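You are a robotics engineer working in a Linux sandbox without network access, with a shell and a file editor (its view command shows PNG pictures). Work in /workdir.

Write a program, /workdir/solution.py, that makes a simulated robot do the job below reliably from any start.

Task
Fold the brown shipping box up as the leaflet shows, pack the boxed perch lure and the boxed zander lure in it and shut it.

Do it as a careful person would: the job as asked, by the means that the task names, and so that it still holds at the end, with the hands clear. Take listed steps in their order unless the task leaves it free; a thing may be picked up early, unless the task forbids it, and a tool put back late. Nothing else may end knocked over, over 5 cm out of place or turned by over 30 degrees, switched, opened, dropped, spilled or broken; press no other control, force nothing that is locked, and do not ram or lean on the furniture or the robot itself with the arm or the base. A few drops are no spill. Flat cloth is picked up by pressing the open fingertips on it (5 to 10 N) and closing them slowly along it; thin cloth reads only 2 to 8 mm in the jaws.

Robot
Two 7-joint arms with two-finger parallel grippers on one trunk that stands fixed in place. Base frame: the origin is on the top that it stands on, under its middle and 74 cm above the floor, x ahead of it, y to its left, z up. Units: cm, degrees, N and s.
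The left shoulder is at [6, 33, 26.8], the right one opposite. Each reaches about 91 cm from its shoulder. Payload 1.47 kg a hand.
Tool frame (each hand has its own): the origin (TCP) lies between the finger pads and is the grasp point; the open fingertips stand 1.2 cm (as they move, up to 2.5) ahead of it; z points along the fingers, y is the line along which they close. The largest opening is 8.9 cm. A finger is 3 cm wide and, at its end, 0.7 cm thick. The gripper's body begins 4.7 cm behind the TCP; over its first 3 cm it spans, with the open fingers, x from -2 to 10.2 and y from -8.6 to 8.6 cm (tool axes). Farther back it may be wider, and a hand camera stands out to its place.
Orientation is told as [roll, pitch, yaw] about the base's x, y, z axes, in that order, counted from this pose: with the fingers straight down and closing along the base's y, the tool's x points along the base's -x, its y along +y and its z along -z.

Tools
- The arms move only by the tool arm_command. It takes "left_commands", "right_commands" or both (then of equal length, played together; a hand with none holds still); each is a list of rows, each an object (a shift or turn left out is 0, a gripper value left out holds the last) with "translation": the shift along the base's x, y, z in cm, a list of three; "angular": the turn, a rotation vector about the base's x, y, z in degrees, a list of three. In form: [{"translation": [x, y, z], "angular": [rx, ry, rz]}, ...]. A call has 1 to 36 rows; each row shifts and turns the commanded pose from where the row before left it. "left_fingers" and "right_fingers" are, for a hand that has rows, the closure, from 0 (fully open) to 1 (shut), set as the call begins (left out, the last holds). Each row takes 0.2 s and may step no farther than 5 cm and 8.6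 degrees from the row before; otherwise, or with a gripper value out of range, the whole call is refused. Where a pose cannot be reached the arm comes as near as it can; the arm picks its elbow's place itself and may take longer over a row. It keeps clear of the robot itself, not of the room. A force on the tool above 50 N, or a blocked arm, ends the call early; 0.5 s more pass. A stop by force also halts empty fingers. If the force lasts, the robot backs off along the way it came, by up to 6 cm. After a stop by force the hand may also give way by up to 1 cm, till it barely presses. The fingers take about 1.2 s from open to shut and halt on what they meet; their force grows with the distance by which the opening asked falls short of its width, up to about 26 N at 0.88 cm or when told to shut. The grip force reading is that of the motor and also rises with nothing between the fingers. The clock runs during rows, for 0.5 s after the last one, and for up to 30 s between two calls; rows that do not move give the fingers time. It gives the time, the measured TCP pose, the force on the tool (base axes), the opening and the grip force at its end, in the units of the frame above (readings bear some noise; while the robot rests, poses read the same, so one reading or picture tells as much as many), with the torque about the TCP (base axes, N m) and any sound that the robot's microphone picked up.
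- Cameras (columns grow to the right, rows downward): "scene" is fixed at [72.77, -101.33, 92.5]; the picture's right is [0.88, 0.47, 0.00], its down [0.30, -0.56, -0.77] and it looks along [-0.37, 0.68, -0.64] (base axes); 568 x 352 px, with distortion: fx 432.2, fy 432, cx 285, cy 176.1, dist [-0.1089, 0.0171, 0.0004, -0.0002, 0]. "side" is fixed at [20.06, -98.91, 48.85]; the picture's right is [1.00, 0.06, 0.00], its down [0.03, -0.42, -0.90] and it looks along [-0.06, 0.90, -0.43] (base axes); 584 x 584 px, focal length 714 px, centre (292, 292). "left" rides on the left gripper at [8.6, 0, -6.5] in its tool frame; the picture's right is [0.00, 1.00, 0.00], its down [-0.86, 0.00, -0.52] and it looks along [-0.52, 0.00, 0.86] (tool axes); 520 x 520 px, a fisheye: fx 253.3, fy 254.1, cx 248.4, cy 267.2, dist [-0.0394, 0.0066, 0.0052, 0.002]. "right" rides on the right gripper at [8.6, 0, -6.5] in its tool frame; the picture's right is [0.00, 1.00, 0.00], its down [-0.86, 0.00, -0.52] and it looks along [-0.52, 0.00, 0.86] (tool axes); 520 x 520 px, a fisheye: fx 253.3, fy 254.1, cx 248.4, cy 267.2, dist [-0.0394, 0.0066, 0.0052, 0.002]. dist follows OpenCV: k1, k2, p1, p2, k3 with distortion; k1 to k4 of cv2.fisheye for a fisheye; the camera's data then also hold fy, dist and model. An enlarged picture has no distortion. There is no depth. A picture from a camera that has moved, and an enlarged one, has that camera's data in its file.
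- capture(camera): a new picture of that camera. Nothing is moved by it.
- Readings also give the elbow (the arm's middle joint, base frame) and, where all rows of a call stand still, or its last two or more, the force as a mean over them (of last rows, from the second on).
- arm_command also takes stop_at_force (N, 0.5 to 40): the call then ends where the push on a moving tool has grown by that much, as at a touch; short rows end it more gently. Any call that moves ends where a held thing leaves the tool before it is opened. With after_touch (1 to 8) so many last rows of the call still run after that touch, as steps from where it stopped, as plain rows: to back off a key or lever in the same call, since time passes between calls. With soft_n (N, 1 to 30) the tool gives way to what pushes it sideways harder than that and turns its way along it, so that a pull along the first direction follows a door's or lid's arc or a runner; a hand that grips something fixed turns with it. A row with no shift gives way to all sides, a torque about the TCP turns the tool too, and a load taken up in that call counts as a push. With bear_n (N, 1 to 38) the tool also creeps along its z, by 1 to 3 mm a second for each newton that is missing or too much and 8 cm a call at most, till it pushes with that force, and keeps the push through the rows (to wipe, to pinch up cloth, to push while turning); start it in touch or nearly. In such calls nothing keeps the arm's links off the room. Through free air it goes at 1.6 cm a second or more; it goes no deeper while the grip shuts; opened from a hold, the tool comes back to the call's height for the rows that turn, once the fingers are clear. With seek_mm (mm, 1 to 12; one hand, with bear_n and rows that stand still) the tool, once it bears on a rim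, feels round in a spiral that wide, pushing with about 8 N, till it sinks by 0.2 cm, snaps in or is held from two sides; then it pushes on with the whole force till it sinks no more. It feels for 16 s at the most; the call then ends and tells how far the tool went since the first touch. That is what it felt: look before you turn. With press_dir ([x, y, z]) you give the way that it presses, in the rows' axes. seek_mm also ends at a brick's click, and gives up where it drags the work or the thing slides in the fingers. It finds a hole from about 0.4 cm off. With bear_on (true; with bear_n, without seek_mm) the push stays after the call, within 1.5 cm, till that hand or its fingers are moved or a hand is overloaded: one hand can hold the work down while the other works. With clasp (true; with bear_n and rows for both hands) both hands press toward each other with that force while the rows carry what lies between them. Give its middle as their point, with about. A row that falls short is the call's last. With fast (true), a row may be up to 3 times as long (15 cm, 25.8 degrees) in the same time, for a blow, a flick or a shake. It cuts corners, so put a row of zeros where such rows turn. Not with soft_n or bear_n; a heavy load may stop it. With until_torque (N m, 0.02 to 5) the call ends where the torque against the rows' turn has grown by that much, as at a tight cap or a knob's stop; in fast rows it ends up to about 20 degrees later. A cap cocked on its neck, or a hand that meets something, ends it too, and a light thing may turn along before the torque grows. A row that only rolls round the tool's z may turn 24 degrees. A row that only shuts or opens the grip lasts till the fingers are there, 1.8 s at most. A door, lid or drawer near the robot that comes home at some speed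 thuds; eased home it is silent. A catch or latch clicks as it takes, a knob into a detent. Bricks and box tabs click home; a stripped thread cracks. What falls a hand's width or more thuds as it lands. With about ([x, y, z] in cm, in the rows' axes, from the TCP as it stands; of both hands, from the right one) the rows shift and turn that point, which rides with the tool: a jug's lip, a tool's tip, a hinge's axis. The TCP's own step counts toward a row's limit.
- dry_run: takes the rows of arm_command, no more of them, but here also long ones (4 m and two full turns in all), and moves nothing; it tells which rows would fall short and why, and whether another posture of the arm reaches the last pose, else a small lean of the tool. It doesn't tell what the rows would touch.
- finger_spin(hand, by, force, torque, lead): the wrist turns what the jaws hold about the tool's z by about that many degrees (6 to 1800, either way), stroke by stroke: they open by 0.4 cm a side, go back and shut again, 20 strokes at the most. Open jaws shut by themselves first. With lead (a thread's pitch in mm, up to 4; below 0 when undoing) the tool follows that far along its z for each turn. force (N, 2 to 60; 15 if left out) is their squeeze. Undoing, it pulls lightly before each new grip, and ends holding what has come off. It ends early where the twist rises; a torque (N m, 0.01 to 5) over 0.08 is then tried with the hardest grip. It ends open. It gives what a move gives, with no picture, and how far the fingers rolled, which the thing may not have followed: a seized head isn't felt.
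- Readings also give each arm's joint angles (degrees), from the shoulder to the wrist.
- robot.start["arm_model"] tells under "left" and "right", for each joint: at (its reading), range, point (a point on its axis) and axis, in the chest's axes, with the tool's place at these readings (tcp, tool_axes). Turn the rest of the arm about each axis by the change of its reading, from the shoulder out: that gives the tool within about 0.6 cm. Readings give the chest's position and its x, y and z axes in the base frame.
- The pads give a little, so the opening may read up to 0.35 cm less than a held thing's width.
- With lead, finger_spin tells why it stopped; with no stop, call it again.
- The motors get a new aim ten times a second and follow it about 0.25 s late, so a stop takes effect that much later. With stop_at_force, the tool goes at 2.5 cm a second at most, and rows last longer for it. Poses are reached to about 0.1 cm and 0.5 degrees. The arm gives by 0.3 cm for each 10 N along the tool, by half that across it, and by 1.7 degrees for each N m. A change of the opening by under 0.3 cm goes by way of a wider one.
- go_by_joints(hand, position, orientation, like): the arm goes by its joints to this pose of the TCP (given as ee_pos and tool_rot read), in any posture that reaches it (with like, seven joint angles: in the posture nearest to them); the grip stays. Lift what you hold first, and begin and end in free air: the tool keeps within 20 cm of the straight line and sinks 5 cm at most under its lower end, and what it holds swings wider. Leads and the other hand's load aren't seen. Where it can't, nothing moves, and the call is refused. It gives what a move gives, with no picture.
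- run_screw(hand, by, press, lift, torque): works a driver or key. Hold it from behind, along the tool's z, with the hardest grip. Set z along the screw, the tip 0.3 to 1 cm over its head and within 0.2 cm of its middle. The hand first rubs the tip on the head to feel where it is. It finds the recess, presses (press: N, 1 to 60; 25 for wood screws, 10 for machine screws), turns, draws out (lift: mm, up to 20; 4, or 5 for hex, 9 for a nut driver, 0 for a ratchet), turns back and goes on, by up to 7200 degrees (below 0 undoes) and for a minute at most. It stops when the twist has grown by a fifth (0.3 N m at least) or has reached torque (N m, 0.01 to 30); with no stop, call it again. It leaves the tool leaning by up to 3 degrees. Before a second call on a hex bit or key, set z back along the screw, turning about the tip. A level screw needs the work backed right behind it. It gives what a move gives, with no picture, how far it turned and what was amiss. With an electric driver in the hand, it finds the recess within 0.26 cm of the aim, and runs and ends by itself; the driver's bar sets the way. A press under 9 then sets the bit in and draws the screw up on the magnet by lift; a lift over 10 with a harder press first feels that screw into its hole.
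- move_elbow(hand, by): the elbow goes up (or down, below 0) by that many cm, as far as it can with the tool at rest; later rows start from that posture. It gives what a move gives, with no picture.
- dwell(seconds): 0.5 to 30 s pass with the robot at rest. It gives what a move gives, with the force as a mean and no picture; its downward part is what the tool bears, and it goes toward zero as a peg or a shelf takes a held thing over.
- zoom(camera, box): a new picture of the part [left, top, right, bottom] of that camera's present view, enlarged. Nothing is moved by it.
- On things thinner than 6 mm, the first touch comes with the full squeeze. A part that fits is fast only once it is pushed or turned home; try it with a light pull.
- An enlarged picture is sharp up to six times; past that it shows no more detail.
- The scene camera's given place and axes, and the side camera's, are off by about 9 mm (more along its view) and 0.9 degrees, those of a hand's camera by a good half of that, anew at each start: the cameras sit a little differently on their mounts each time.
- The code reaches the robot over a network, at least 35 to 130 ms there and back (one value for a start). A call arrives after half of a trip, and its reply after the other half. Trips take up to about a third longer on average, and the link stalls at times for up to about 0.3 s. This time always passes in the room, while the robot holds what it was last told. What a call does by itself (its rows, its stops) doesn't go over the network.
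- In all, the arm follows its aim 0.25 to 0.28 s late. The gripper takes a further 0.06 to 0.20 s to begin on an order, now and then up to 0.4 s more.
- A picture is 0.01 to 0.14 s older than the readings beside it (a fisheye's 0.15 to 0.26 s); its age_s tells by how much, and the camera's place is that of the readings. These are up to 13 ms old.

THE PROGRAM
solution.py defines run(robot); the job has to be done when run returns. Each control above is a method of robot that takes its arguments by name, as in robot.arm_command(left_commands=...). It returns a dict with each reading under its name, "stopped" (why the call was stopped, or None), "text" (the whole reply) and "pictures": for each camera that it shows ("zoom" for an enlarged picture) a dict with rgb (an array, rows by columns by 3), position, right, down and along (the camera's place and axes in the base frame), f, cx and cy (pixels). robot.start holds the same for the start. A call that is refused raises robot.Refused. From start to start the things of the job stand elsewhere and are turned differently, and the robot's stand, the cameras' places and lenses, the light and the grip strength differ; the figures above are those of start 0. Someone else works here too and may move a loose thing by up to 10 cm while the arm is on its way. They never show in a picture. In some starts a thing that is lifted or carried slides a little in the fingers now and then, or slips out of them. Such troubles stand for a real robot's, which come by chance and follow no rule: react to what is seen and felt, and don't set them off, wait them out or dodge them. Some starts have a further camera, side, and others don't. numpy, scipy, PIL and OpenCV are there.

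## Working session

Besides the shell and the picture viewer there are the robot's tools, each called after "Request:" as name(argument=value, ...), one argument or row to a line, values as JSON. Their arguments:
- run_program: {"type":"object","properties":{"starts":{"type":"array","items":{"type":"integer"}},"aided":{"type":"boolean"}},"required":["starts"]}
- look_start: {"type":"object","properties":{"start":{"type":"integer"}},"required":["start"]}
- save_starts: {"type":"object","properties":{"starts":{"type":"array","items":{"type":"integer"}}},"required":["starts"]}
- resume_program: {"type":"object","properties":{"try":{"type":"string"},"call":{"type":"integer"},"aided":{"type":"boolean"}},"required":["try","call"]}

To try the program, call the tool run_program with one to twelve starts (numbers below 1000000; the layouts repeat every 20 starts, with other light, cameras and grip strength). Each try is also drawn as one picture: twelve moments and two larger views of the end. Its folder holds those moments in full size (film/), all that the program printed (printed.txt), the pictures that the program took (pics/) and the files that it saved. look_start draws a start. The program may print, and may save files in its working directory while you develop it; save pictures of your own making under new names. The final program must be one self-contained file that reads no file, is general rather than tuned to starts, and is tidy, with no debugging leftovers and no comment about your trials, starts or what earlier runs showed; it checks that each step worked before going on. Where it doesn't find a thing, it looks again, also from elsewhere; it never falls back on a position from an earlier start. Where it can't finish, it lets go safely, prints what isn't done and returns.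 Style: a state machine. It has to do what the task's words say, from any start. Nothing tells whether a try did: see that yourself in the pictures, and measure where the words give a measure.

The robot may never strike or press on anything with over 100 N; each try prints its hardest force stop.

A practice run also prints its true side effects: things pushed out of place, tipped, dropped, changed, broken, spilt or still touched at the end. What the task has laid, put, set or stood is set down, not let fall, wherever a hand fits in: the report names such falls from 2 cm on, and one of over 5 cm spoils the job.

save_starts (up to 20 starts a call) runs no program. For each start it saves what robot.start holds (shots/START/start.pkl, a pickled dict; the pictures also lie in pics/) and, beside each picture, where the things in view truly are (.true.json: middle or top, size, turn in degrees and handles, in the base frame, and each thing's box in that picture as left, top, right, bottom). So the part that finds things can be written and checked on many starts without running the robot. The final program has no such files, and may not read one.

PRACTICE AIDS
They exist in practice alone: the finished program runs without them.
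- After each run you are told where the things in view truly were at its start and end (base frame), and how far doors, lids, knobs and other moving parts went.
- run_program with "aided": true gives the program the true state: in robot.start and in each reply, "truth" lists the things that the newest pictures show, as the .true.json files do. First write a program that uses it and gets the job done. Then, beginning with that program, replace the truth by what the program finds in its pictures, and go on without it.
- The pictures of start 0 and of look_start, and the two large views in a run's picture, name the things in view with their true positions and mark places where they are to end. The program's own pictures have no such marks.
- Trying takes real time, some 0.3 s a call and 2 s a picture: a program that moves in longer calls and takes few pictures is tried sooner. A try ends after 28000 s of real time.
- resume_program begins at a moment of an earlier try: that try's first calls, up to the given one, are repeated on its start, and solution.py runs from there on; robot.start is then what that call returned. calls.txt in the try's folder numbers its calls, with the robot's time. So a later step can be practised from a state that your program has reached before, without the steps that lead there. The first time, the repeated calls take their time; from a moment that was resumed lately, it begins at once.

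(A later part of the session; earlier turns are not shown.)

```bash
cd /workdir
for f in f1 f2 f3 e13 e14 e15 f4 f5 e16 e17 e18; do echo "## $f"; cat dev/$f.py; done
```

```text
## f1
def hold2(w,h,u,v,R,o=4.2,n=22,top=12):
    b=w.b; tip=A(0,0,tip_ahead(o)); p=w.P(u,v,0.3)-R@tip
    b.goto(h,p+top*Z,R); b.move({h:[(p+0.7*Z,R)]},fingers={h:1-o/8.9})
    b.move({h:[b.cmd[h]]},hold=8,bear_n=n,bear_on=True,press_dir=[0,0,-1]); w.log('hold',h,tip)
def lift(w,h,hinge,out,L,top,dwell=4,push=12):
    """edge lift of a flat panel; hinge point (u,v), out direction (u,v), panel length L"""
    b=w.b; O=w.D(*out,0); H=w.P(*hinge,0)
    R=frame_zx(-Z,O); tip=A(0,0,2.42)-1.55*R.T@O
    at=lambda r,z:(H+O*r+Z*z-R@tip,R)
    cur=lambda:((b.cmd[h][0]+R@tip-H)@O,(b.cmd[h][0]+R@tip)[2])
    b.goto(h,*at(L+1.5,10)); b.move({h:[at(L+0.8,0.6)]},fingers={h:1},hold=2)
    b.move({h:[at(L+0.8,-0.3)]},step=0.1,stop_at_force=2); w.log('down',h,tip)
    b.move({h:[at(L-0.2,cur()[1]-0.03)]},step=0.2,hold=2); w.log('edge',h,tip)
    for i in range(4):
        f=b.force(h)@O
        if f>push: break
        b.by(h,-O*np.clip((push+2-f)/25,0.1,0.4),step=0.2,hold=2); w.log('edge',h,tip)
    r=cur()[0]; arc=lambda a,r:at(r*cs(a)[0],0.05+r*cs(a)[1])
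    b.move({h:[arc(a,r) for a in np.arange(2,21,2)]+[arc(a,r+0.2*(a-20)/25) for a in np.arange(22.5,46,2.5)]},hold=6); w.log('a45',h,tip); b.look(); b.state()
    b.move({h:[at(L-0.7,4.6),at(L+0.5,3.5),at(L+0.5,0.8)]},step=0.8)
    arc=lambda a,r=4.3:at(r*cs(a)[0]+0.15*cs(a)[1],0.15+r*cs(a)[1]-0.15*cs(a)[0])
    b.move({h:[at(L-0.6,0.8),at(L-1.15,1.7),at(L-1.8,2.5),at(L-3.1,3.5)]+[arc(a) for a in np.linspace(70,top,9)]},step=0.7)
    b.note(b.r.dwell(seconds=dwell)); w.log('top',h,tip); b.look(); b.state()
    b.move({h:[arc(a) for a in np.linspace(top,80,6)]+[at(2.5,5),at(2.5,10)]},step=1.5)
def ear(w,h,su,sv,top=140,dwell=4):
    b=w.b; R=b.cmd[h][1]; tip=A(0,0,2.42)
    at=lambda a,z=2.2,r=4.5:(w.P(su*(9.4-r*cs(a)[1]),sv*(6.3+r*cs(a)[0]),z)-R@tip,R)
    b.move({h:[at(-45,9),at(-45)]+[at(a) for a in np.linspace(-30,top-22,12)]},step=1.6)
    b.note(b.r.dwell(seconds=dwell)); w.log('ear',h,tip); b.look(); b.state()
    b.move({h:[at(a) for a in np.linspace(top-22,50,5)]+[at(45,9)]},step=1.6)
def stage1(b,w):
    hand={1:'left',-1:'right'}
    def holder(sg):
        out=sg*w.U; hold2(w,hand[-sg],-sg*5,0,rot(np.cross(Z,out),-10)@frame_zx(-Z,-out))
    holder(1); lift(w,'left',(9.4,0),(1,0),6.1,143); w.rise('right',12); w.upd('side')
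    holder(-1); lift(w,'right',(-9.4,0),(-1,0),6.1,143); w.upd('side')
    ear(w,'right',-1,1); ear(w,'right',-1,-1); b.to('right',w.P(-14,0,14)); w.rise('left',12); w.upd('ears')
    holder(1); b.to('left',w.P(12,0,12)); ear(w,'left',1,1); ear(w,'left',1,-1); w.rise('right',14); w.upd('ears')
## f2
def lift(w,h,hinge,out,L,top,dwell=4,push=12,snap=lambda t:None):
    """edge lift of a flat panel; hinge point (u,v), out direction (u,v), panel length L"""
    b=w.b; O=w.D(*out,0); H=w.P(*hinge,0)
    R=frame_zx(-Z,O); tip=A(0,0,2.42)-1.55*R.T@O
    at=lambda r,z:(H+O*r+Z*z-R@tip,R)
    cur=lambda:((b.cmd[h][0]+R@tip-H)@O,(b.cmd[h][0]+R@tip)[2])
    def st(t): w.log(t,h,tip); b.look(); b.state(); snap(t)
    b.goto(h,*at(L+1.5,10)); b.move({h:[at(L+0.8,0.6)]},fingers={h:1},hold=2)
    b.move({h:[at(L+0.8,-0.3)]},step=0.1,stop_at_force=2); w.log('down',h,tip)
    b.move({h:[at(L-0.2,cur()[1]-0.03)]},step=0.2,hold=2); w.log('edge',h,tip)
    for i in range(4):
        f=b.force(h)@O
        if f>push: break
        b.by(h,-O*np.clip((push+2-f)/25,0.1,0.4),step=0.2,hold=2); w.log('edge',h,tip)
    r=cur()[0]; arc=lambda a,r:at(r*cs(a)[0],0.05+r*cs(a)[1])
    b.move({h:[arc(a,r) for a in np.arange(2,21,2)]+[arc(a,r+0.2*(a-20)/25) for a in np.arange(22.5,46,2.5)]},hold=6); st('a45')
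    e=r+0.3
    b.move({h:[at(e-0.7,4.6),at(e+0.6,3.5),at(e+0.6,0.5),at(e*cs(15)[0]-0.2,0.5)]},step=0.8,hold=1); st('rel')
    b.move({h:[at((e-0.2)*cs(a)[0],0.5+(e-0.2)*(cs(a)[1]-cs(15)[1])) for a in np.arange(18,52,3)]}); st('a51')
    arc=lambda a,r=4.3:at(r*cs(a)[0]+0.15*cs(a)[1],0.15+r*cs(a)[1]-0.15*cs(a)[0])
    b.move({h:[at(2.8,3.9),at(1.5,4.2)]+[arc(a) for a in np.linspace(90,top,8)]},step=0.7)
    b.note(b.r.dwell(seconds=dwell)); st('top')
    b.move({h:[arc(a) for a in np.linspace(top,80,6)]+[at(2.5,5),at(2.5,10)]},step=1.5)
    return at
def front(b,w,snap=lambda t:None,top=160):
    h='left'; g='right'
    hold2(w,g,-0.5,3.5,rot(w.U,-12)@frame_zx(-Z,w.V))
    at=lift(w,h,(0,-13.1),(0,-1),6.3,top,push=8,snap=snap)
    def st(t): w.log(t,h); b.look(); b.state(); snap(t)
    ap=lambda d,z:at(d-6.45,z)
    b.move({h:[ap(8.5,8),ap(7.4,1),ap(7.4,0.15),ap(6.3,0.15)]},step=0.8,hold=1); st('apex')
    b.move({h:[ap(6.3*cs(a)[0],0.15+6.0*cs(a)[1]) for a in np.arange(3,40,3)]}); st('a39')
    b.move({h:[ap(3.5,4.3),ap(1.5,4.3),ap(0.1,4.3)]},step=0.6); b.note(b.r.dwell(seconds=3)); st('a90')
    b.move({h:[ap(5.5,4),ap(5.5,12)]},step=2); st('back')
def roll(b,w,snap=lambda t:None,lean=35,o=5):
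    h='left'
    def st(t): w.log(t,h); b.look(); b.state(); snap(t)
    def at(v,z,a,o=o):
        R=rot(w.U,a)@frame_zx(-Z,w.U); tip=A(0,0,tip_ahead(o))+R.T@rot(w.U,a)@(-w.V)*o/2
        return w.P(5,v-6.65,z)-R@tip,R
    b.goto(h,*at(-7,10,lean)); b.move({h:[at(-5,5.5,lean)]},fingers={h:1-o/8.9},hold=3); 
    b.move({h:[at(-4.2,4.4,lean)]},step=1); st('on')
    b.move({h:[at(-2,4.8,lean-4),at(-0.15,4.8,lean-10)]},step=0.6); st('up')
    b.move({h:[at(-0.15,4.5,10)]},step=0.6,turn=3); st('rot')
    b.move({h:[at(-0.15,3.0,0)]},step=0.6,turn=3); st('down')
    for oo in(3.5,2.0,0.6):
        b.move({h:[at(-0.15,2.6,0,max(oo,1.0))]},fingers={h:1-oo/8.9},step=0.4,hold=3); st('pinch')
    b.move({h:[at(-0.15,2.6,0,1)]},fingers={h:1-3/8.9},hold=3); b.by(h,8*Z); st('free')
def ear(w,h,su,sv,top=154,dwell=4,snap=lambda t:None,lean=22,z=0.7):
    b=w.b; R=rot(w.U,-sv*lean)@frame_zx(-Z,su*w.U); tip=A(0,0,2.42)+R.T@rot(w.U,-sv*lean)@(-sv*w.V)*0.68
    at=lambda u,v,z=z:(w.P(su*u,sv*v,z+1.36*cs(lean)[1])-R@tip,R)
    def st(t): w.log(t,h); b.look(); b.state(); snap(t)
    end=lambda a,r=4.3:at(9.4-r*cs(a)[1]+0.15*cs(a)[0]-1.55,6.3+r*cs(a)[0]+0.15*cs(a)[1])
    b.move({h:[at(16.5,9.5,8.5)]},step=3); b.move({h:[at(16.5,9.5)]},step=2.5)
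    b.move({h:[at(12,10.2),at(10,10.4),at(8.2,9.9),at(6.8,8.6),end(90)]},step=1.0); st('e1')
    b.move({h:[end(a) for a in np.linspace(100,top,6)]},step=1.0)
    b.note(b.r.dwell(seconds=dwell)); st('ear')
    b.move({h:[end(a) for a in np.linspace(top,80,6)]+[at(4.5,8.5,8.5)]},step=1.4); st('rel')
def stage1(b,w,snap=lambda t:None):
    hand={1:'left',-1:'right'}
    def holder(sg):
        out=sg*w.U; hold2(w,hand[-sg],-sg*5,0,rot(np.cross(Z,out),-10)@frame_zx(-Z,-out))
    holder(1); lift(w,'left',(9.4,0),(1,0),6.1,158); w.rise('right',12); w.upd('side')
    holder(-1); lift(w,'right',(-9.4,0),(-1,0),6.1,158); w.upd('side')
    
    ear(w,'right',-1,1,snap=snap); ear(w,'right',-1,-1,snap=snap); b.to('right',w.P(-14,0,14)); w.rise('left',12); b.to('left',w.P(14,0,14)); w.upd('ears')
    holder(1); b.grip('left',1); ear(w,'left',1,1); ear(w,'left',1,-1); b.to('left',w.P(12,-16,14)); w.rise('right',14); w.upd('ears')
## f3
def hold3(w,h,u,v,R,n=22,top=12):
    b=w.b; tip=A(0,0,2.42); p=w.P(u,v,0.3)-R@tip; up=-R[:,2]/-R[2,2]
    b.goto(h,p+top*up,R); b.move({h:[(p+0.8*up,R)]},fingers={h:1},hold=2)
    b.move({h:[b.cmd[h]]},hold=8,bear_n=n,bear_on=True,press_dir=[0,0,-1]); w.log('hold',h,tip)
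def front3(b,w,snap=lambda t:None,u=4.5,push=6):
    h='left'; g='right'
    hold3(w,g,-1.5,3.2,rot(w.V,-8)@rot(w.U,-12)@frame_zx(-Z,w.V))
    O=-w.V; H=w.P(u,-6.65,0); L=12.75+(0.28 if 2<abs(u)<8.4 else 0)
    R=frame_zx(-Z,O); tip=A(0,0,2.42)-1.55*R.T@O
    at=lambda r,z:(H+O*r+Z*z-R@tip,R)
    cur=lambda:((b.cmd[h][0]+R@tip-H)@O,(b.cmd[h][0]+R@tip)[2])
    def st(t): w.log(t,h,tip); b.look(); b.state(); snap(t)
    b.goto(h,*at(L+1.5,10)); b.move({h:[at(L+0.8,0.6)]},fingers={h:1},hold=2)
    b.move({h:[at(L+0.8,-0.3)]},step=0.1,stop_at_force=2); w.log('down',h,tip)
    b.move({h:[at(L-0.1,cur()[1]-0.03)]},step=0.2,hold=2); w.log('edge',h,tip)
    for i in range(4):
        f=b.force(h)@O
        if f>push: break
        b.by(h,-O*np.clip((push+2-f)/25,0.1,0.4),step=0.2,hold=2); w.log('edge',h,tip)
    r=cur()[0]; arc=lambda a,r:at(r*cs(a)[0],0.05+r*cs(a)[1])
    b.move({h:[arc(a,r) for a in np.r_[1:11:1.,11.5:23:1.5]]},hold=2); st('a22')
    b.move({h:[arc(a,r) for a in np.r_[24:57:2.]]},hold=2); st('a56')
    return at,st
def roll3(b,w,at,st,h='left'):
    b.move({h:[at(6.3,9.8),at(4.5,9.5),at(3,10),at(0.1,10)]},step=0.6,hold=2); st('up')
    arc=lambda a,r=4:at(-0.7-r*cs(a)[1]+0.15*cs(a)[0],6.25+r*cs(a)[0]+0.15*cs(a)[1])
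    for a0,a1 in((0,45),(45,70),(70,90),(90,105),(105,120),(120,150),(150,170),(170,180),(180,185)):
        r=b.move({h:[arc(a) for a in np.linspace(a0,a1,5)[1:]]},step=0.5,hold=2,stop_at_force=20); st(f'r{a1}')
        if r['stopped']: break
    b.move({h:[at(-2.5,2.5),at(-2.5,9)]},step=1); b.note(b.r.dwell(seconds=2)); st('free')

def nudge(w,h,sg):
    b=w.b; O=sg*w.U; R=frame_zx(-Z,O); tip=A(0,0,2.42)-1.55*R.T@O
    at=lambda r,z:(w.P(sg*(9.4+r),0,z)-R@tip,R)
    b.goto(h,*at(2.5,10)); b.move({h:[at(2.5,4),at(-0.3,4)]},step=1,fingers={h:1},hold=6); w.log('nudge',h,tip); b.look(); b.state()
    b.move({h:[at(2,4),at(2,12)]},step=1.5)
## e13
def run(robot):
    b=Bot(robot); w=Work(b); h='left'; g='right'
    O=-w.V; H=w.P(1,-6.65,0); R=frame_zx(-Z,O); tip=A(0,0,2.42)+1.55*R.T@O
    at=lambda r,z:(H+O*r+Z*z-R@tip,R)
    def st(t): w.log(t,h,tip); b.look(); b.state()
    arc=lambda a,r=4:at(-0.7-r*cs(a)[1]+0.15*cs(a)[0],6.25+r*cs(a)[0]+0.15*cs(a)[1])
    b.move({h:[arc(90,3),arc(105,3.5),arc(120,4.2)]},step=0.4,hold=2,stop_at_force=20); st('r120')
    b.move({h:[arc(135,4.8),arc(150,5.3)]},step=0.4,hold=2,stop_at_force=20); st('r150')
    b.note(b.r.dwell(seconds=2)); st('dw')
    for r,z in((-2.8,1.3),(-2.4,1.4),(-2.0,1.6),(-1.6,1.9),(-1.2,2.2),(-0.8,2.4),(-0.5,2.4)):
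        q=b.move({h:[at(r,z)]},step=0.15,hold=2,stop_at_force=25); st(f'p{r}')
        if q['stopped']: break
    b.move({h:[at(-4,2.5),at(-4,9)]},step=1); b.note(b.r.dwell(seconds=2)); st('free')
## e14
def run(robot):
    b=Bot(robot); w=Work(b); h='left'; g='right'
    O=-w.V; H=w.P(1,-6.65,0); R=frame_zx(-Z,O); tip=A(0,0,2.42)+1.55*R.T@O
    at=lambda r,z:(H+O*r+Z*z-R@tip,R)
    def st(t): w.log(t,h,tip); b.look(); b.state()
    for r,z in((-1.4,.8),(-1.1,.8),(-0.8,.9),(-0.5,1),(-0.2,1.1),(0.1,1.2)):
        q=b.move({h:[at(r,z)]},step=0.2,hold=2); st(f'p{r}')
        if q['stopped']: break
    b.move({h:[at(-3,2.5),at(-3,12)]},step=1); b.note(b.r.dwell(seconds=2)); st('free')
    w.rise(g,18); b.to(h,w.P(10,-14,22)); b.note(b.r.dwell(seconds=5)); st('end')
## e15
def run(robot):
    b=Bot(robot); w=Work(b); h='left'; g='right'
    R=frame_zx(-Z,-w.V); tip=A(0,0,2.42)
    at=lambda v,z:(w.P(0,v,z)-R@tip,R)
    def st(t): w.log(t,h,tip); b.look(); b.state()
    b.move({h:[at(-5.5,12),at(-5.5,7)]},hold=2); st('over')
    for z in(6.6,6.3,6.0,5.7):
        q=b.move({h:[at(-5.5,z)]},step=0.2,hold=2); print({k:v for k,v in q.items() if not k.startswith(('left','right','pic','chest','truth','text'))}); st(f'z{z}')
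    print(q['text'])
    b.move({h:[at(-5.5,12)]},hold=8); st('up')
    b.move({h:[at(-3,14)]},hold=2); p=b.look('left')
    b.note(b.r.zoom(camera='left',box=[150,200,370,420]))
## f4
def lift4(w,h,hinge,out,L,top,dwell=4,push=9,r=None):
    b=w.b; O=w.D(*out,0); H=w.P(*hinge,0); r2=r or 0.7*L
    R=frame_zx(-Z,O); tip=A(0,0,2.42)-1.55*R.T@O
    def at(r,z,lean=0):
        Q=rot(np.cross(Z,O),lean)@R
        return H+O*r+Z*z-Q@tip,Q
    cur=lambda:((b.cmd[h][0]+R@tip-H)@O,(b.cmd[h][0]+R@tip)[2])
    def st(t): w.log(t,h,tip); b.look(); b.state()
    b.goto(h,*at(L+1.5,10)); b.move({h:[at(L+0.8,0.6)]},fingers={h:1},hold=2)
    b.move({h:[at(L+0.8,-0.3)]},step=0.1,stop_at_force=2); w.log('down',h,tip)
    b.move({h:[at(L-0.2,cur()[1]-0.03)]},step=0.2,hold=2); w.log('edge',h,tip)
    for i in range(4):
        f=b.force(h)@O
        if f>push: break
        b.by(h,-O*np.clip((push+2-f)/25,0.1,0.4),step=0.2,hold=2); w.log('edge',h,tip)
    r=cur()[0]; arc=lambda a,r:at(r*cs(a)[0],0.05+r*cs(a)[1])
    b.move({h:[arc(a,r) for a in np.r_[2:21:2.,23:57:3.]]},hold=2); st('a56')
    arc=lambda a,l=0:at(r2*cs(a)[0]+0.15*cs(a)[1],0.15+r2*cs(a)[1]-0.15*cs(a)[0],l)
    b.move({h:[at(0.45*L,0.72*L),at(0.25*L,r2),arc(90)]+[arc(a,8*(a-90)/(top-90)) for a in np.linspace(100,top,7)]},step=0.6)
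    b.note(b.r.dwell(seconds=dwell)); st('top')
    b.move({h:[arc(a) for a in np.linspace(top-10,80,6)]+[at(2.5,5),at(2.5,10)]},step=1.5); st('rel')
def slide(w,h,u,v,xdir,c,yaw,n=12):
    b=w.b; R=frame_zx(-Z,xdir); p=w.P(u,v,5.0)
    b.goto(h,p+9*Z,R); b.move({h:[(p+4*Z,R)]},fingers={h:1-3.6/8.9},hold=3); b.move({h:[(p,R)]},step=1.5)
    b.move({h:[(p,R)]},fingers={h:1},hold=4); w.log('grip',h)
    path=[]
    for t in np.linspace(0,1,n+1)[1:]:
        Q=rot(Z,yaw*t); path.append((w.c+(A(*c,0)-w.c)*t+Q@(p-w.c),Q@R))
    b.move({h:path},step=2,turn=6,hold=2); w.log('slid',h)
    b.move({h:[path[-1]]},fingers={h:1-3.6/8.9},hold=3); b.by(h,10*Z); w.upd('slid')
## f5
def catch(w,h,hinge,out,L,push):
    b=w.b; O=w.D(*out,0); H=w.P(*hinge,0)
    R=frame_zx(-Z,O); tip=A(0,0,2.42)-1.55*R.T@O
    def at(r,z,lean=0):
        Q=rot(np.cross(Z,O),lean)@R
        return H+O*r+Z*z-Q@tip,Q
    cur=lambda:((b.cmd[h][0]+R@tip-H)@O,(b.cmd[h][0]+R@tip)[2])
    def st(t): w.log(t,h,tip); b.look(); b.state()
    b.goto(h,*at(L+1.5,10)); b.move({h:[at(L+0.8,0.6)]},fingers={h:1},hold=2)
    b.move({h:[at(L+0.8,-0.9)]},step=0.1,stop_at_force=2); w.log('down',h,tip); z0=cur()[1]
    b.move({h:[at(L-0.2,z0-0.03)]},step=0.2,hold=2); w.log('edge',h,tip)
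    for i in range(4):
        f=b.force(h)@O
        if f>push-1.5: break
        b.by(h,-O*np.clip((push-f)/25,0.1,0.5),step=0.2,hold=2); w.log('edge',h,tip)
    r=cur()[0]
    return at,st,lambda a,d=0:at((r+d)*cs(a)[0]+0.15*cs(a)[1],z0+0.15+(r+d)*cs(a)[1]-0.15*cs(a)[0])
def lift5(w,h,hinge,out,L,top,dwell=4,push=12):
    b=w.b; at,st,arc=catch(w,h,hinge,out,L,push); r2=0.7*L
    b.move({h:[arc(a) for a in np.r_[2:25:2.]]},hold=2); st('a24')
    b.move({h:[arc(a,0.25*(a-24)/32) for a in np.r_[27:57:3.]]},hold=2); st('a56')
    arc=lambda a,l=0:at(r2*cs(a)[0]+0.15*cs(a)[1],0.15+r2*cs(a)[1]-0.15*cs(a)[0],l)
    b.move({h:[at(0.45*L,0.72*L),at(0.25*L,r2),arc(90)]+[arc(a,8*(a-90)/(top-90)) for a in np.linspace(100,top,7)]},step=0.6)
    b.note(b.r.dwell(seconds=dwell)); st('top')
    b.move({h:[arc(a) for a in np.linspace(top-10,80,6)]+[at(2.5,5),at(2.5,10)]},step=1.5); st('rel')
def back5(w,h,lid=45):
    b=w.b; at,st,arc=catch(w,h,(0,6.65),(0,1),18.55,7)
    d=lambda a:-0.5*min(a,45)/45
    b.move({h:[arc(a,d(a)) for a in np.r_[1:11:1.,11.5:26:1.5]]},hold=2); st('a25')
    b.move({h:[arc(a,d(a)) for a in np.r_[27:42:2.]]},hold=2); st('a41')
    b.move({h:[arc(a,d(a)) for a in np.r_[43:60:2.]]},hold=2); st('a59')
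    b.move({h:[at(8,14.3),at(5,14.3),at(2,14.5)]},step=0.8,hold=2); st('a80')
    b.move({h:[at(-0.3,14.5)]},step=0.8,hold=2); st('a90')
    b.note(b.r.dwell(seconds=4)); st('dw')
    b.move({h:[at(6,14),at(14,12),at(14,24)]},step=2,hold=2); st('rel')
## e16
def run(robot):
    b=Bot(robot); w=Work(b)
    b.goto('left',A(35,35,25),R0); slide(w,'right',0,-6.3,-w.U,(19,0),179)
    b.goto('right',A(30,-22,20),frame_zx(-Z,w.U))
    hold3(w,'left',-2,-1,rot(w.V,-10)@frame_zx(-Z,-w.U)); b.grip('right',1); ear(w,'right',1,1); b.to('right',w.P(14,14,14)); w.rise('left',14); w.upd('ear')
    for sg,h,g in((1,'right','left'),(-1,'left','right')):
        out=sg*w.U; hold3(w,g,-sg*3.5,19.5,rot(np.cross(Z,out),-12)@frame_zx(-Z,-out),n=26)
        lift4(w,h,(sg*8.97,20.85),(sg,0),5.28,162); w.rise(g,14); b.to(g,b.cmd[g][0]-out*10); w.upd('wing')
    b.to('left',w.P(-20,20,18))
    hold3(w,'right',0.5,16.5,rot(w.U,18)@frame_zx(-Z,w.U),n=26)
    lift4(w,'left',(-2,25),(0,1),5.2,150); b.to('left',w.P(-10,30,18)); w.rise('right',14); w.upd('flap')
## e17
def run(robot):
    b=Bot(robot); w=Work(b)
    hold3(w,'right',0,-2.5,rot(w.U,10)@frame_zx(-Z,-w.V),n=22)
    back5(w,'left'); w.rise('right',22); w.upd('back')
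## e18
def run(robot):
    b=Bot(robot); w=Work(b)
    b.goto('left',A(40,38,32),R0)
    slide(w,'right',0,-6.3,-w.U,(27,0),36,n=6)
    shut6(w,'left','right')
```

```bash
cd /workdir; cat dev/vis0.py dev/lay.py; sed -n 1,60p dev/sim.py
```

```text
import numpy as np, cv2, json, glob, math
def load(f):
    p=json.load(open(f[:-4]+'.json')); p={k:(np.array(v) if isinstance(v,list) else v) for k,v in p.items()}
    p['rgb']=cv2.imread(f)[:,:,::-1].copy(); return p
def project(p,W):
    d=W-p['position']; x,y,z=d@p['right'],d@p['down'],d@p['along']
    fx=p['f']; fy=p.get('fy',fx); m=p.get('model')
    if m=='fisheye':
        r=np.hypot(x,y)+1e-9; t=np.arctan2(r,z); k=p['dist']; s=t*(1+k[0]*t**2+k[1]*t**4+k[2]*t**6+k[3]*t**8)/r
        x,y=x*s,y*s
    else:
        z=np.where(z>1e-3,z,1e-3); x,y=x/z,y/z
        if m=='radial':
            k=p['dist']; r2=np.minimum(x*x+y*y,2); s=1+k[0]*r2+k[1]*r2**2+k[4]*r2**3
            x,y=x*s+2*k[2]*x*y+k[3]*(r2+2*x*x), y*s+k[2]*(r2+2*y*y)+2*k[3]*x*y
    return np.stack([p['cx']+fx*x,p['cy']+fy*y],-1)
def ortho(p,o,U,V,ur,vr,s):
    u=np.arange(ur[0],ur[1],1/s); v=np.arange(vr[1],vr[0],-1/s)
    W=o+u[None,:,None]*U+v[:,None,None]*V
    q=project(p,W).astype(np.float32)
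    return cv2.remap(p['rgb'],q[...,0],q[...,1],cv2.INTER_CUBIC)
import sys; sys.path.insert(0,'/workdir/dev')
from vis0 import *
import sim
def truth(n):
    T={}
    for f in glob.glob(f'/workdir/shots/{n}/pics/*.true.json'):
        t=json.load(open(f)); t=t if isinstance(t,list) else t.get('things',t)
        for x in t: T[x['name']]=x
    return T
if __name__=='__main__':
  for part in (0,1):
    ims=[]
    for n in range(part*10,part*10+10):
        p=load(f'/workdir/shots/{n}/pics/000_scene.png'); s=2.4
        im=ortho(p,np.zeros(3),np.array([0,-1.,0]),np.array([1.,0,0]),(-80,80),(-40,70),s)[:,:,::-1].copy()
        im=np.clip(im*1.3,0,255).astype('u1')
        px=lambda x,y:(int((80-y)*s),int((70-x)*s))
        T=truth(n); b=T['brown shipping box']; a=math.radians(b['yaw']); c=b['centre']
        for k,P in sim.PAN.items():
            q=np.array([px(c[0]+u*math.cos(a)-v*math.sin(a),c[1]+u*math.sin(a)+v*math.cos(a)) for u,v in P[4]])
            cv2.polylines(im,[q],True,(0,255,255) if k!='base' else (0,0,255),1)
        for (x,y,r) in((0,0,5),(6,33,6.3),(6,-33,6.3)): cv2.circle(im,px(x,y),int(r*s),(255,0,0),1)
        for k,t in T.items():
            if 'shipping box' not in k: cv2.circle(im,px(*t['centre'][:2]) if 'centre' in t else px(*t['top'][:2]),3,(0,255,0),-1)
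        for x in range(-30,70,10): cv2.line(im,px(x,80),px(x,77),(255,255,255)); cv2.putText(im,str(x),px(x-1,77),0,.3,(255,255,255))
        cv2.putText(im,str(n),(340,20),0,.7,(255,255,255),2); ims.append(im)
    while len(ims)%4: ims.append(ims[0]*0)
    cv2.imwrite(f'/workdir/tmp/lay{part}.png',np.vstack([np.hstack(ims[i:i+4]) for i in range(0,len(ims),4)]))
import numpy as np, mujoco, math, cv2
from scipy.spatial.transform import Rotation as Rot
from scipy.spatial import ConvexHull
R0=np.diag([-1.,1.,-1.])
def rect(a,b,c,d): return [(a,c),(b,c),(b,d),(a,d)]
def mir(P,su=1,sv=1): return [(su*u,sv*v) for u,v in P]
EAR=[(9.7,6.3),(15.4,6.3),(15.4,10.8),(14.55,12.3),(9.7,12.3)]
WING=[(8.97,13.35),(10.2,13.6),(11.5,14.6),(12.8,16.2),(13.7,17.8),(14.25,19.5),(14.25,22.2),(8.97,24.3)]
PAN={'base':(None,None,None,0,rect(-9.4,9.4,-6.65,6.65))}
for n,s in(('right',1),('left',-1)):
    PAN[n+' side']=('base',(s*9.4,0),(0,-s),12.6,mir(rect(9.4,15.5,-6.3,6.3),s))
    for m,t in(('back',1),('front',-1)): PAN[f'{n} {m} ear']=(n+' side',(s*12,t*6.3),(t,0),5.7,mir(EAR,s,t))
PAN['front wall']=('base',(0,-6.65),(-1,0),19,rect(-9.5,9.5,-12.75,-6.65))
PAN['wall top']=('front wall',(0,-12.75),(-1,0),18.2,rect(-9.1,9.1,-13.45,-12.75))
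PAN['inner wall']=('wall top',(0,-13.45),(-1,0),18.2,rect(-9,9,-19.35,-13.45))
PAN['back wall']=('base',(0,6.65),(1,0),19,rect(-9.5,9.5,6.65,12.75))
PAN['lid']=('back wall',(0,12.75),(1,0),18,rect(-8.97,8.97,12.75,25))
PAN['lid flap']=('lid',(0,25),(1,0),16.6,[(-8.3,25),(8.3,25),(7.3,30.2),(-7.3,30.2)])
for n,s in(('right',1),('left',-1)): PAN[n+' lid wing']=('lid',(s*8.97,19),(0,-s),11,mir(WING,s))
def tip_ahead(o):
    a=math.acos((o/2-0.9)/5.5)-math.atan2(4.2039,3.5465)
    return 3.5465*math.sin(a)+4.2039*math.cos(a)-2.99
def f(v): return ' '.join('%.6f'%x for x in np.ravel(v))
def build(box,mu_f,mu_c,kk,lures):
    meshes=[]
    def mesh(V,extra=''):
        V=np.array(V,float)
        if len(V)==8 and all(len(set(V[:,i]))==2 for i in range(3)): return f'<geom type="box" pos="{f(V.mean(0)/100)}" size="{f(np.ptp(V,axis=0)/200)}" {extra}/>'
        meshes.append(f'<mesh name="m{len(meshes)}" vertex="{f(np.array(V)/100)}"/>'); return f'<geom type="mesh" mesh="m{len(meshes)-1}" {extra}/>'
    def body(n):
        par,pv,ax,L,P=PAN[n]; s=f'<body name="{n}"'
        if par is None:
            a=math.radians(box[2])/2; s+=f' pos="{box[0]/100} {box[1]/100} 0.0015" quat="{math.cos(a)} 0 0 {math.sin(a)}"><joint type="free" name="box" armature="0.002"/>'
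        else:
            k=kk*L/12.6*57.3
            s+=f'><joint name="{n}" pos="{pv[0]/100} {pv[1]/100} 0" axis="{ax[0]} {ax[1]} 0" stiffness="{k}" damping="{k*0.03}" frictionloss="{k*math.radians(8)}" armature="2e-4" solreffriction="0.004 1" solimpfriction="0.999 0.9999 0.001" range="-178 178"/>'
        s+=mesh([(u,v,z) for u,v in P for z in(-.15,.15)],f'density="170" friction="{mu_c}"')
        return s+''.join(body(c) for c in PAN if PAN[c][0]==n)+'</body>'
    def cub(x0,x1,y0,y1,z0,z1): return [(x,y,z) for x in(x0,x1) for y in(y0,y1) for z in(z0,z1)]
    def hand(h):
        G=f'priority="1" friction="{mu_f}" contype="2" conaffinity="1" density="1"'
        s=f'<body name="{h}" gravcomp="1"><inertial pos="0 0 0" mass="1" diaginertia=".004 .004 .004"/>'
        for i,k in enumerate((6000,6000,3500)): s+=f'<joint name="{h}{i}" type="slide" axis="{f(np.eye(3)[i])}" stiffness="{k}" damping="200"/>'
        s+=f'<joint name="{h}r" type="ball" stiffness="34" damping="1"/>'
        s+=mesh([(x*a,y*b,z) for a,b,z in((2.3,5.1,-4.7),(3.7,4.7,-15.3)) for x in(1,-1) for y in(1,-1)],G)
        s+=mesh(cub(-3.7,3.7,-3.7,3.7,-25,-15.3),G)+mesh(cub(-5.6,-3.3,-1.3,1.3,-12,-8.3),G)+mesh(cub(7.5,10.9,-1.3,1.3,-10,-6.6),G)
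        for t in(1,-1):
            s+=f'<body name="{h}f{t}" gravcomp="1"><inertial pos="0 0 0" mass=".1" diaginertia="1e-4 1e-4 1e-4"/><joint name="{h}y{t}" type="slide" axis="0 {t} 0" stiffness="6000" damping="120" range="0 .0445" solreflimit="0.004 1" solimplimit="0.99 0.999 0.001" armature="0.5"/><joint name="{h}z{t}" type="slide" axis="0 0 1" stiffness="100000" damping="400" armature="0.5"/>'
            s+=mesh(cub(-1.55,1.55,0,t*.68,-1.5,2.42),G)+mesh(cub(-.8,.8,t*.6,t*1.35,-2.2,1.65),G)
            s+=mesh([(x,t*y,z) for x in(-.8,.8) for y,z in((.3,-2),(1.4,-1.7),(5.1,-3.6),(5.1,-4.5),(.6,-4.5))],G)+'</body>'
        return s+'</body>'
    eq=''.join(f'<joint joint1="{h}y1" joint2="{h}y-1" solref="0.004 1"/>' for h in('left','right'))
    L=''.join(f'<body name="lure{i}" pos="{x/100} {y/100} .011" euler="0 0 {a}"><freejoint/><geom type="box" size=".0725 .024 .01" mass=".04" friction="0.5"/></body>' for i,(x,y,a) in enumerate(lures))
    B=body('base')+hand('left')+hand('right')+L
    return f'''<mujoco><option timestep="0.002" integrator="implicitfast" cone="elliptic" impratio="10"><flag multiccd="enable"/></option>
<default><geom solref="0.005 1" solimp="0.98 0.995 0.001"/></default><asset>{''.join(meshes)}</asset>
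<worldbody><geom type="plane" size="2 2 .1" friction="0.45"/>{B}</worldbody><equality>{eq}</equality></mujoco>'''
class Refused(Exception): pass
class Robot:
    Refused=Refused
```

```bash
cd /workdir; sed -n 60,170p dev/sim.py; for r in 020 021 022 023 024 025 026 027; do echo "## $r"; cut -c1-150 runs/${r}_start15/printed.txt | grep -v TEXT | head -32 | awk 'NR%1==0' | head -0; done; cut -c1-160 runs/018_start15/printed.txt | head -40
```

```text
    Refused=Refused
    def __init__(s,box=(33,5,90),mu_f=0.6,mu_c=0.45,kk=0.0012,lures=(),angles=None,seed=0,noise=1):
        s.m=m=mujoco.MjModel.from_xml_string(build(box,mu_f,mu_c,kk,lures)); s.d=d=mujoco.MjData(m); m.dof_armature[:3]=0.5; mujoco.mj_setConst(m,d); s.dv={h:m.joint(h+'0').dofadr[0] for h in('left','right')}; s.qq=np.zeros(4)
        s.rng=np.random.default_rng(seed); s.noise=noise; s.frames=[]; s.every=0; s.next=0; s.maxf=0; s.locked=False; s.sound=None
        s.hn=[n for n in PAN if n!='base']; s.qa=np.array([m.joint(n).qposadr[0] for n in s.hn])
        s.cmd={'left':[np.array([45,30,30.]),R0],'right':[np.array([45,-30,30.]),R0]}
        s.want={h:8.9 for h in s.cmd}; s.op=dict(s.want); s.bear={}
        s.ad={h:m.joint(h+'0').qposadr[0] for h in s.cmd}
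        for h in s.cmd: s.aim(h,*s.cmd[h],init=True); a=s.ad[h]; d.qpos[a:a+11]=m.qpos_spring[a:a+11]
        for n,(q,st) in (angles or {}).items():
            a=m.joint(n).qposadr[0]; d.qpos[a]=math.radians(q); m.qpos_spring[a]=math.radians(st)
        mujoco.mj_forward(m,d); s.start=s.reply(); s.start['truth']=s.truth()
    def aim(s,h,p,R,init=False):
        a=s.ad[h]; q=s.m.qpos_spring; q[a:a+3]=p/100; mujoco.mju_mat2Quat(s.qq,np.ascontiguousarray(R).ravel()); q[a+3:a+7]=s.qq
        o=s.op[h] if init else s.opening(h)
        w=max(s.op[h] if s.want[h]>0 or s.op[h]>0 else -0.88,o-0.88)
        q[a+7]=q[a+9]=w/200; q[a+8]=q[a+10]=(tip_ahead(min(max(o,0),8.9))-2.42)/100
    def opening(s,h): a=s.ad[h]; return (s.d.qpos[a+7]+s.d.qpos[a+9])*100
    def force(s,h): a=s.ad[h]; v=s.dv[h]; return (s.d.qpos[a:a+3]-s.m.qpos_spring[a:a+3])*[6000,6000,3500]+200*s.d.qvel[v:v+3]
    def tick(s,aims):
        dt=0.01
        for h in s.cmd:
            s.op[h]+=np.clip(s.want[h]-s.op[h],-7.4*dt,7.4*dt); p,R=aims.get(h,s.cmd[h])
            if h in s.bear:
                b=s.bear[h]; b[2]+=np.clip((b[0]+s.force(h)@b[1])*0.15,-2,2)*dt; p=p+b[1]*b[2]
            s.aim(h,p,R)
        q=np.degrees(s.d.qpos[s.qa]); st=np.degrees(s.m.qpos_spring[s.qa]); t=0.6*np.sign(q)*np.maximum(abs(q)-15,0)
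        go=(t-st)*np.sign(q)>0; go&=abs(q-st)>15
        s.m.qpos_spring[s.qa]=np.radians(np.where(go,st+(t-st)*dt/1.5,st))
        A=dict(zip(s.hn,q))
        if not s.locked and A['front wall']>80 and A['front wall']+A['wall top']+A['inner wall']>264:
            s.locked=True; s.sound='click'
            for n in('front wall','wall top','inner wall'):
                j=s.m.joint(n); s.m.qpos_spring[j.qposadr[0]]=math.radians(90); j.stiffness[:]*=20; s.m.dof_damping[j.dofadr[0]]*=20
        mujoco.mj_step(s.m,s.d,5)
        if s.every and s.d.time>=s.next: s.snap(); s.next=s.d.time+s.every
        s.maxf=max(s.maxf,*[np.linalg.norm(s.force(h)) for h in s.cmd])
    def free(s,h):
        if h in s.bear: b=s.bear.pop(h); s.cmd[h][0]=s.cmd[h][0]+b[1]*b[2]
    def seg(s,tgt,T,stop=None,f0=None):
        n=max(1,round(T*100)); D={h:(tgt[h][0]-s.cmd[h][0],Rot.from_matrix(tgt[h][1]@s.cmd[h][1].T).as_rotvec()) for h in tgt}
        for i in range(1,n+1):
            a={h:(s.cmd[h][0]+D[h][0]*i/n,cv2.Rodrigues(D[h][1]*i/n)[0]@s.cmd[h][1]) for h in tgt}
            s.tick(a)
            for h in tgt:
                F=s.force(h)
                if np.linalg.norm(F)>50 or (stop and np.linalg.norm(F-f0[h])>stop):
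                    for g in tgt: s.cmd[g]=list(a[g])
                    return 'force'
        for h in tgt: s.cmd[h]=list(tgt[h])
    def rest(s,T):
        for i in range(round(T*100)): s.tick({})
    def reply(s,stopped=None):
        r={'clock':s.d.time,'stopped':stopped,'text':'','pictures':{}}
        if s.sound: r['text']='heard: '+s.sound; r['heard']=s.sound; s.sound=None
        for h in s.cmd:
            a=s.ad[h]; r[h+'_ee_pos']=list(s.d.qpos[a:a+3]*100)
            r[h+'_tool_rot']=list(Rot.from_matrix(Rot.from_quat(np.roll(s.d.qpos[a+3:a+7],-1)).as_matrix()@R0).as_euler('xyz',degrees=True))
            r[h+'_force']=list(s.force(h)+s.noise*s.rng.normal(0,.4,3)); r[h+'_opening']=round(s.opening(h),2)
        return r
    def arm_command(s,left_commands=None,right_commands=None,left_fingers=None,right_fingers=None,stop_at_force=None,bear_n=None,bear_on=False,press_dir=None):
        rows={h:c for h,c in(('left',left_commands),('right',right_commands)) if c}; st=None
        for h,v in(('left',left_fingers),('right',right_fingers)):
            if v is not None: s.want[h]=8.9*(1-v)
        for h in rows:
            s.free(h)
            if bear_n: s.bear[h]=[bear_n,np.array(press_dir,float) if press_dir is not None else s.cmd[h][1][:,2],0.]
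        f0={h:s.force(h) for h in rows}
        for i in range(len(next(iter(rows.values())))):
            tgt={h:(s.cmd[h][0]+rows[h][i].get('translation',0),Rot.from_rotvec(np.radians(rows[h][i].get('angular',[0,0,0]))).as_matrix()@s.cmd[h][1]) for h in rows}
            T=0.2
            if stop_at_force: T=max(T,*[np.linalg.norm(tgt[h][0]-s.cmd[h][0])/2.5 for h in rows])
            st=s.seg(tgt,T,stop_at_force,f0)
            if st: break
        s.rest(0.5)
        while any(abs(s.want[h]-s.op[h])>.01 for h in rows): s.rest(.1)
        if not bear_on:
            for h in rows: s.free(h)
        return s.reply(st)
    def go_by_joints(s,hand,position,orientation,like=None):
        s.free(hand); st=s.seg({hand:(np.array(position,float),Rot.from_euler('xyz',orientation,degrees=True).as_matrix()@R0)},1.5); s.rest(.3); return s.reply(st)
    def dwell(s,seconds): s.rest(seconds); return s.reply()
    def angles(s): return dict(zip(s.hn,np.degrees(s.d.qpos[s.qa])))
    def truth(s):
        b=s.d.body('base'); R=b.xmat.reshape(3,3)
        return [{'name':'brown shipping box','centre':[round(float(x),2) for x in b.xpos*100],'yaw':round(math.degrees(math.atan2(R[1,0],R[0,0])),1),'tilt':round(math.degrees(math.acos(min(1,R[2,2]))))}]+[{'name':'brown shipping box '+n,'now':q} for n,q in s.angles().items()]
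    def capture(s,camera): r=s.reply(); r['truth']=s.truth(); r['pictures']={camera:None}; return r
    def snap(s,tag=''):
        m,d=s.m,s.d; G=[]
        for g in range(1,m.ngeom):
            if m.geom_type[g]==7: i=m.geom_dataid[g]; V=m.mesh_vert[m.mesh_vertadr[i]:m.mesh_vertadr[i]+m.mesh_vertnum[i]]
            else: V=np.array([(x,y,z) for x in(1,-1) for y in(1,-1) for z in(1,-1)])*m.geom_size[g]
            G.append((m.body(m.geom_bodyid[g]).name,(V@d.geom_xmat[g].reshape(3,3).T+d.geom_xpos[g])*100))
        s.frames.append((f'{d.time:.1f} {tag}',G))
    def film(s,fn,c,yaw,view='vz',rng=((-22,12),(-1,19)),sc=9,cols=4,frames=None):
        a=math.radians(yaw); B=np.array([[math.cos(a),math.sin(a),0],[-math.sin(a),math.cos(a),0],[0,0,1]]); ims=[]
        ix=['uvz'.index(k) for k in view]; W,H=[int((r[1]-r[0])*sc) for r in rng]
        for tag,G in frames or s.frames:
            im=np.full((H,W,3),255,'u1')
            for n,V in G:
                q=((V-[c[0],c[1],0])@B.T)[:,ix]; q=np.c_[(q[:,0]-rng[0][0])*sc,(rng[1][1]-q[:,1])*sc]
                col=(200,0,0) if n[:5] in('left','leftf') else (0,140,0) if n[:6] in('right','rightf') else (0,170,255) if 'ear' in n else (170,170,170) if 'side' in n else (200,0,200) if 'wing' in n or 'lure' in n else (0,0,160)
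                cv2.polylines(im,[cv2.convexHull((q*16).astype('i4'))],True,col,1,cv2.LINE_AA,4)
            cv2.putText(im,tag,(3,12),0,.4,(0,0,0)); im[:,0]=im[0]=0; ims.append(im)
        while len(ims)%cols: ims.append(np.full((H,W,3),255,'u1'))
        cv2.imwrite(fn,np.vstack([np.hstack(ims[i:i+cols]) for i in range(0,len(ims),cols)]))
## 020
## 021
## 022
## 023
## 024
## 025
## 026
## 027
     box [33.1, 11.2, 0.2] 95.0 0 
  [4] hold r [-4.97 -0.12  0.5 ] F [-5.33  6.79 20.4 ] o 4.3 | other F [-0.96 -0.62  0.8 ] 
  [7] down l [16.29  0.    0.02] F [-1.54  0.74  0.5 ] o 0.01 | other F [-4.52  4.61 21.2 ] STOP
  [8] edge l [15.48 -0.14  0.  ] F [ 9.24 -1.11  3.  ] o 0.01 | other F [-4.66  5.23 19.8 ] 
  [9] edge l [15.43 -0.09  0.03] F [14.76 -2.2   3.7 ] o 0.01 | other F [-5.59  4.91 19.9 ] 
  [10] a45 l [13.79  0.03  4.23] F [6.46 0.44 3.3 ] o 0.01 | other F [-6.03  3.34 22.1 ] 
     box [33.2, 11.2, 0.2] 95.0 0 rs=43
  [12] rel l [15.14 -0.09  0.56] F [ 3.77 -0.53  0.9 ] o 0.01 | other F [-7.2   3.74 22.7 ] 
     box [33.2, 11.2, 0.2] 95.0 0 rs=18
  [14] a51 l [13.18 -0.04  3.57] F [ 3.59 -1.42  0.6 ] o 0.01 | other F [-7.13  4.54 22.5 ] 
     box [33.2, 11.2, 0.2] 95.0 0 rs=52
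  [17] top l [ 5.66 -0.04  2.19] F [4.77 1.69 8.3 ] o 0.01 | other F [-6.11  3.55 21.4 ] 
     box [33.2, 11.2, 0.2] 95.0 0 rbe=-50 rfe=-50 rs=153
    side box [33.2, 11.2, 0.2] 95.0 0 rbe=-24 rfe=-24 rs=88
  [24] hold l [ 4.99 -0.25  0.48] F [ 0.96  6.44 21.  ] o 4.35 | other F [ 0.21  0.08 -0.5 ] 
  [27] down r [-16.32   0.04   0.04] F [ 0.1  -0.01 -0.9 ] o 0.0 | other F [ 0.82  4.75 21.3 ] STOP
  [28] edge r [-15.48   0.02   0.02] F [-4.67 -0.6   0.5 ] o 0.0 | other F [ 1.4  5.7 22.1] 
  [29] edge r [-15.45   0.02   0.01] F [-11.93   1.34   5.7 ] o 0.0 | other F [ 2.32  5.82 21.  ] 
  [30] edge r [-15.41   0.01  -0.02] F [-13.76   1.1    8.2 ] o 0.0 | other F [ 4.71  3.4  21.7 ] 
  [31] a45 r [-13.91  -0.02   4.06] F [-10.9   -0.65   5.6 ] o 0.0 | other F [ 3.64  3.7  21.9 ] 
     box [33.3, 11.3, 0.2] 95.0 0 ls=41 rbe=-24 rfe=-24 rs=88
  [33] rel r [-15.14   0.     0.44] F [-5.71  1.3   2.6 ] o 0.0 | other F [ 4.87  3.99 22.8 ] 
     box [33.3, 11.3, 0.2] 95.0 0 ls=17 rbe=-24 rfe=-24 rs=88
  [35] a51 r [-13.03  -0.1    3.31] F [-5.83  1.01  2.6 ] o 0.0 | other F [ 5.05  3.77 22.  ] 
     box [33.3, 11.3, 0.2] 95.0 0 ls=53 rbe=-24 rfe=-24 rs=88
  [38] top r [-5.54 -0.05  2.24] F [-5.49  2.69  7.5 ] o 0.0 | other F [ 3.76  2.78 22.1 ] 
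     box [33.3, 11.3, 0.1] 95.0 0 lbe=-49 lfe=-49 ls=152 rbe=-24 rfe=-24 rs=88
    side box [33.3, 11.3, 0.2] 95.0 0 lbe=-24 lfe=-24 ls=87 rbe=-24 rfe=-24 rs=88
  [44] e1 r [-3.46  7.91  3.11] F [0.72 0.24 0.  ] o 0.0 | other F [ 2.59  3.19 23.8 ] 
     box [33.3, 11.3, 0.2] 95.0 0 lbe=93 lfe=-24 ls=91 rbe=-24 rfe=-24 rs=88
  [47] ear r [-5.69  4.08  3.19] F [0.46 0.66 0.8 ] o 0.0 | other F [ 1.13  3.72 22.3 ] 
     box [33.4, 11.3, 0.2] 95.0 0 lbe=148 lfe=-24 ls=84 rbe=-24 rfe=-24 rs=88
  [49] rel r [-4.43 10.1  10.99] F [ 0.89 -1.28  1.3 ] o 0.0 | other F [ 2.02  3.54 23.  ] 
     box [33.4, 11.3, 0.2] 95.0 0 lbe=86 lfe=-24 ls=84 rbe=-24 rfe=-24 rs=88
  [53] e1 r [-3.34 -8.01  3.18] F [-0.05 -0.6  -0.4 ] o 0.0 | other F [ 2.99  2.05 21.5 ] 
     box [33.4, 11.3, 0.2] 95.0 0 lbe=86 lfe=94 ls=89 rbe=-24 rfe=-24 rs=88
  [56] ear r [-5.69 -4.09  3.09] F [ 0.59 -1.26  0.6 ] o 0.0 | other F [ 3.38  3.02 22.1 ] 
     box [33.4, 11.3, 0.2] 95.0 0 lbe=86 lfe=150 ls=84 rbe=-24 rfe=-24 rs=88
  [58] rel r [ -4.37 -10.04  10.95] F [ 0.45 -0.64  0.2 ] o 0.0 | other F [ 2.57  1.78 20.9 ] 
     box [33.4, 11.2, 0.2] 95.0 0 lbe=86 lfe=87 ls=84 rbe=-24 rfe=-24 rs=88
```

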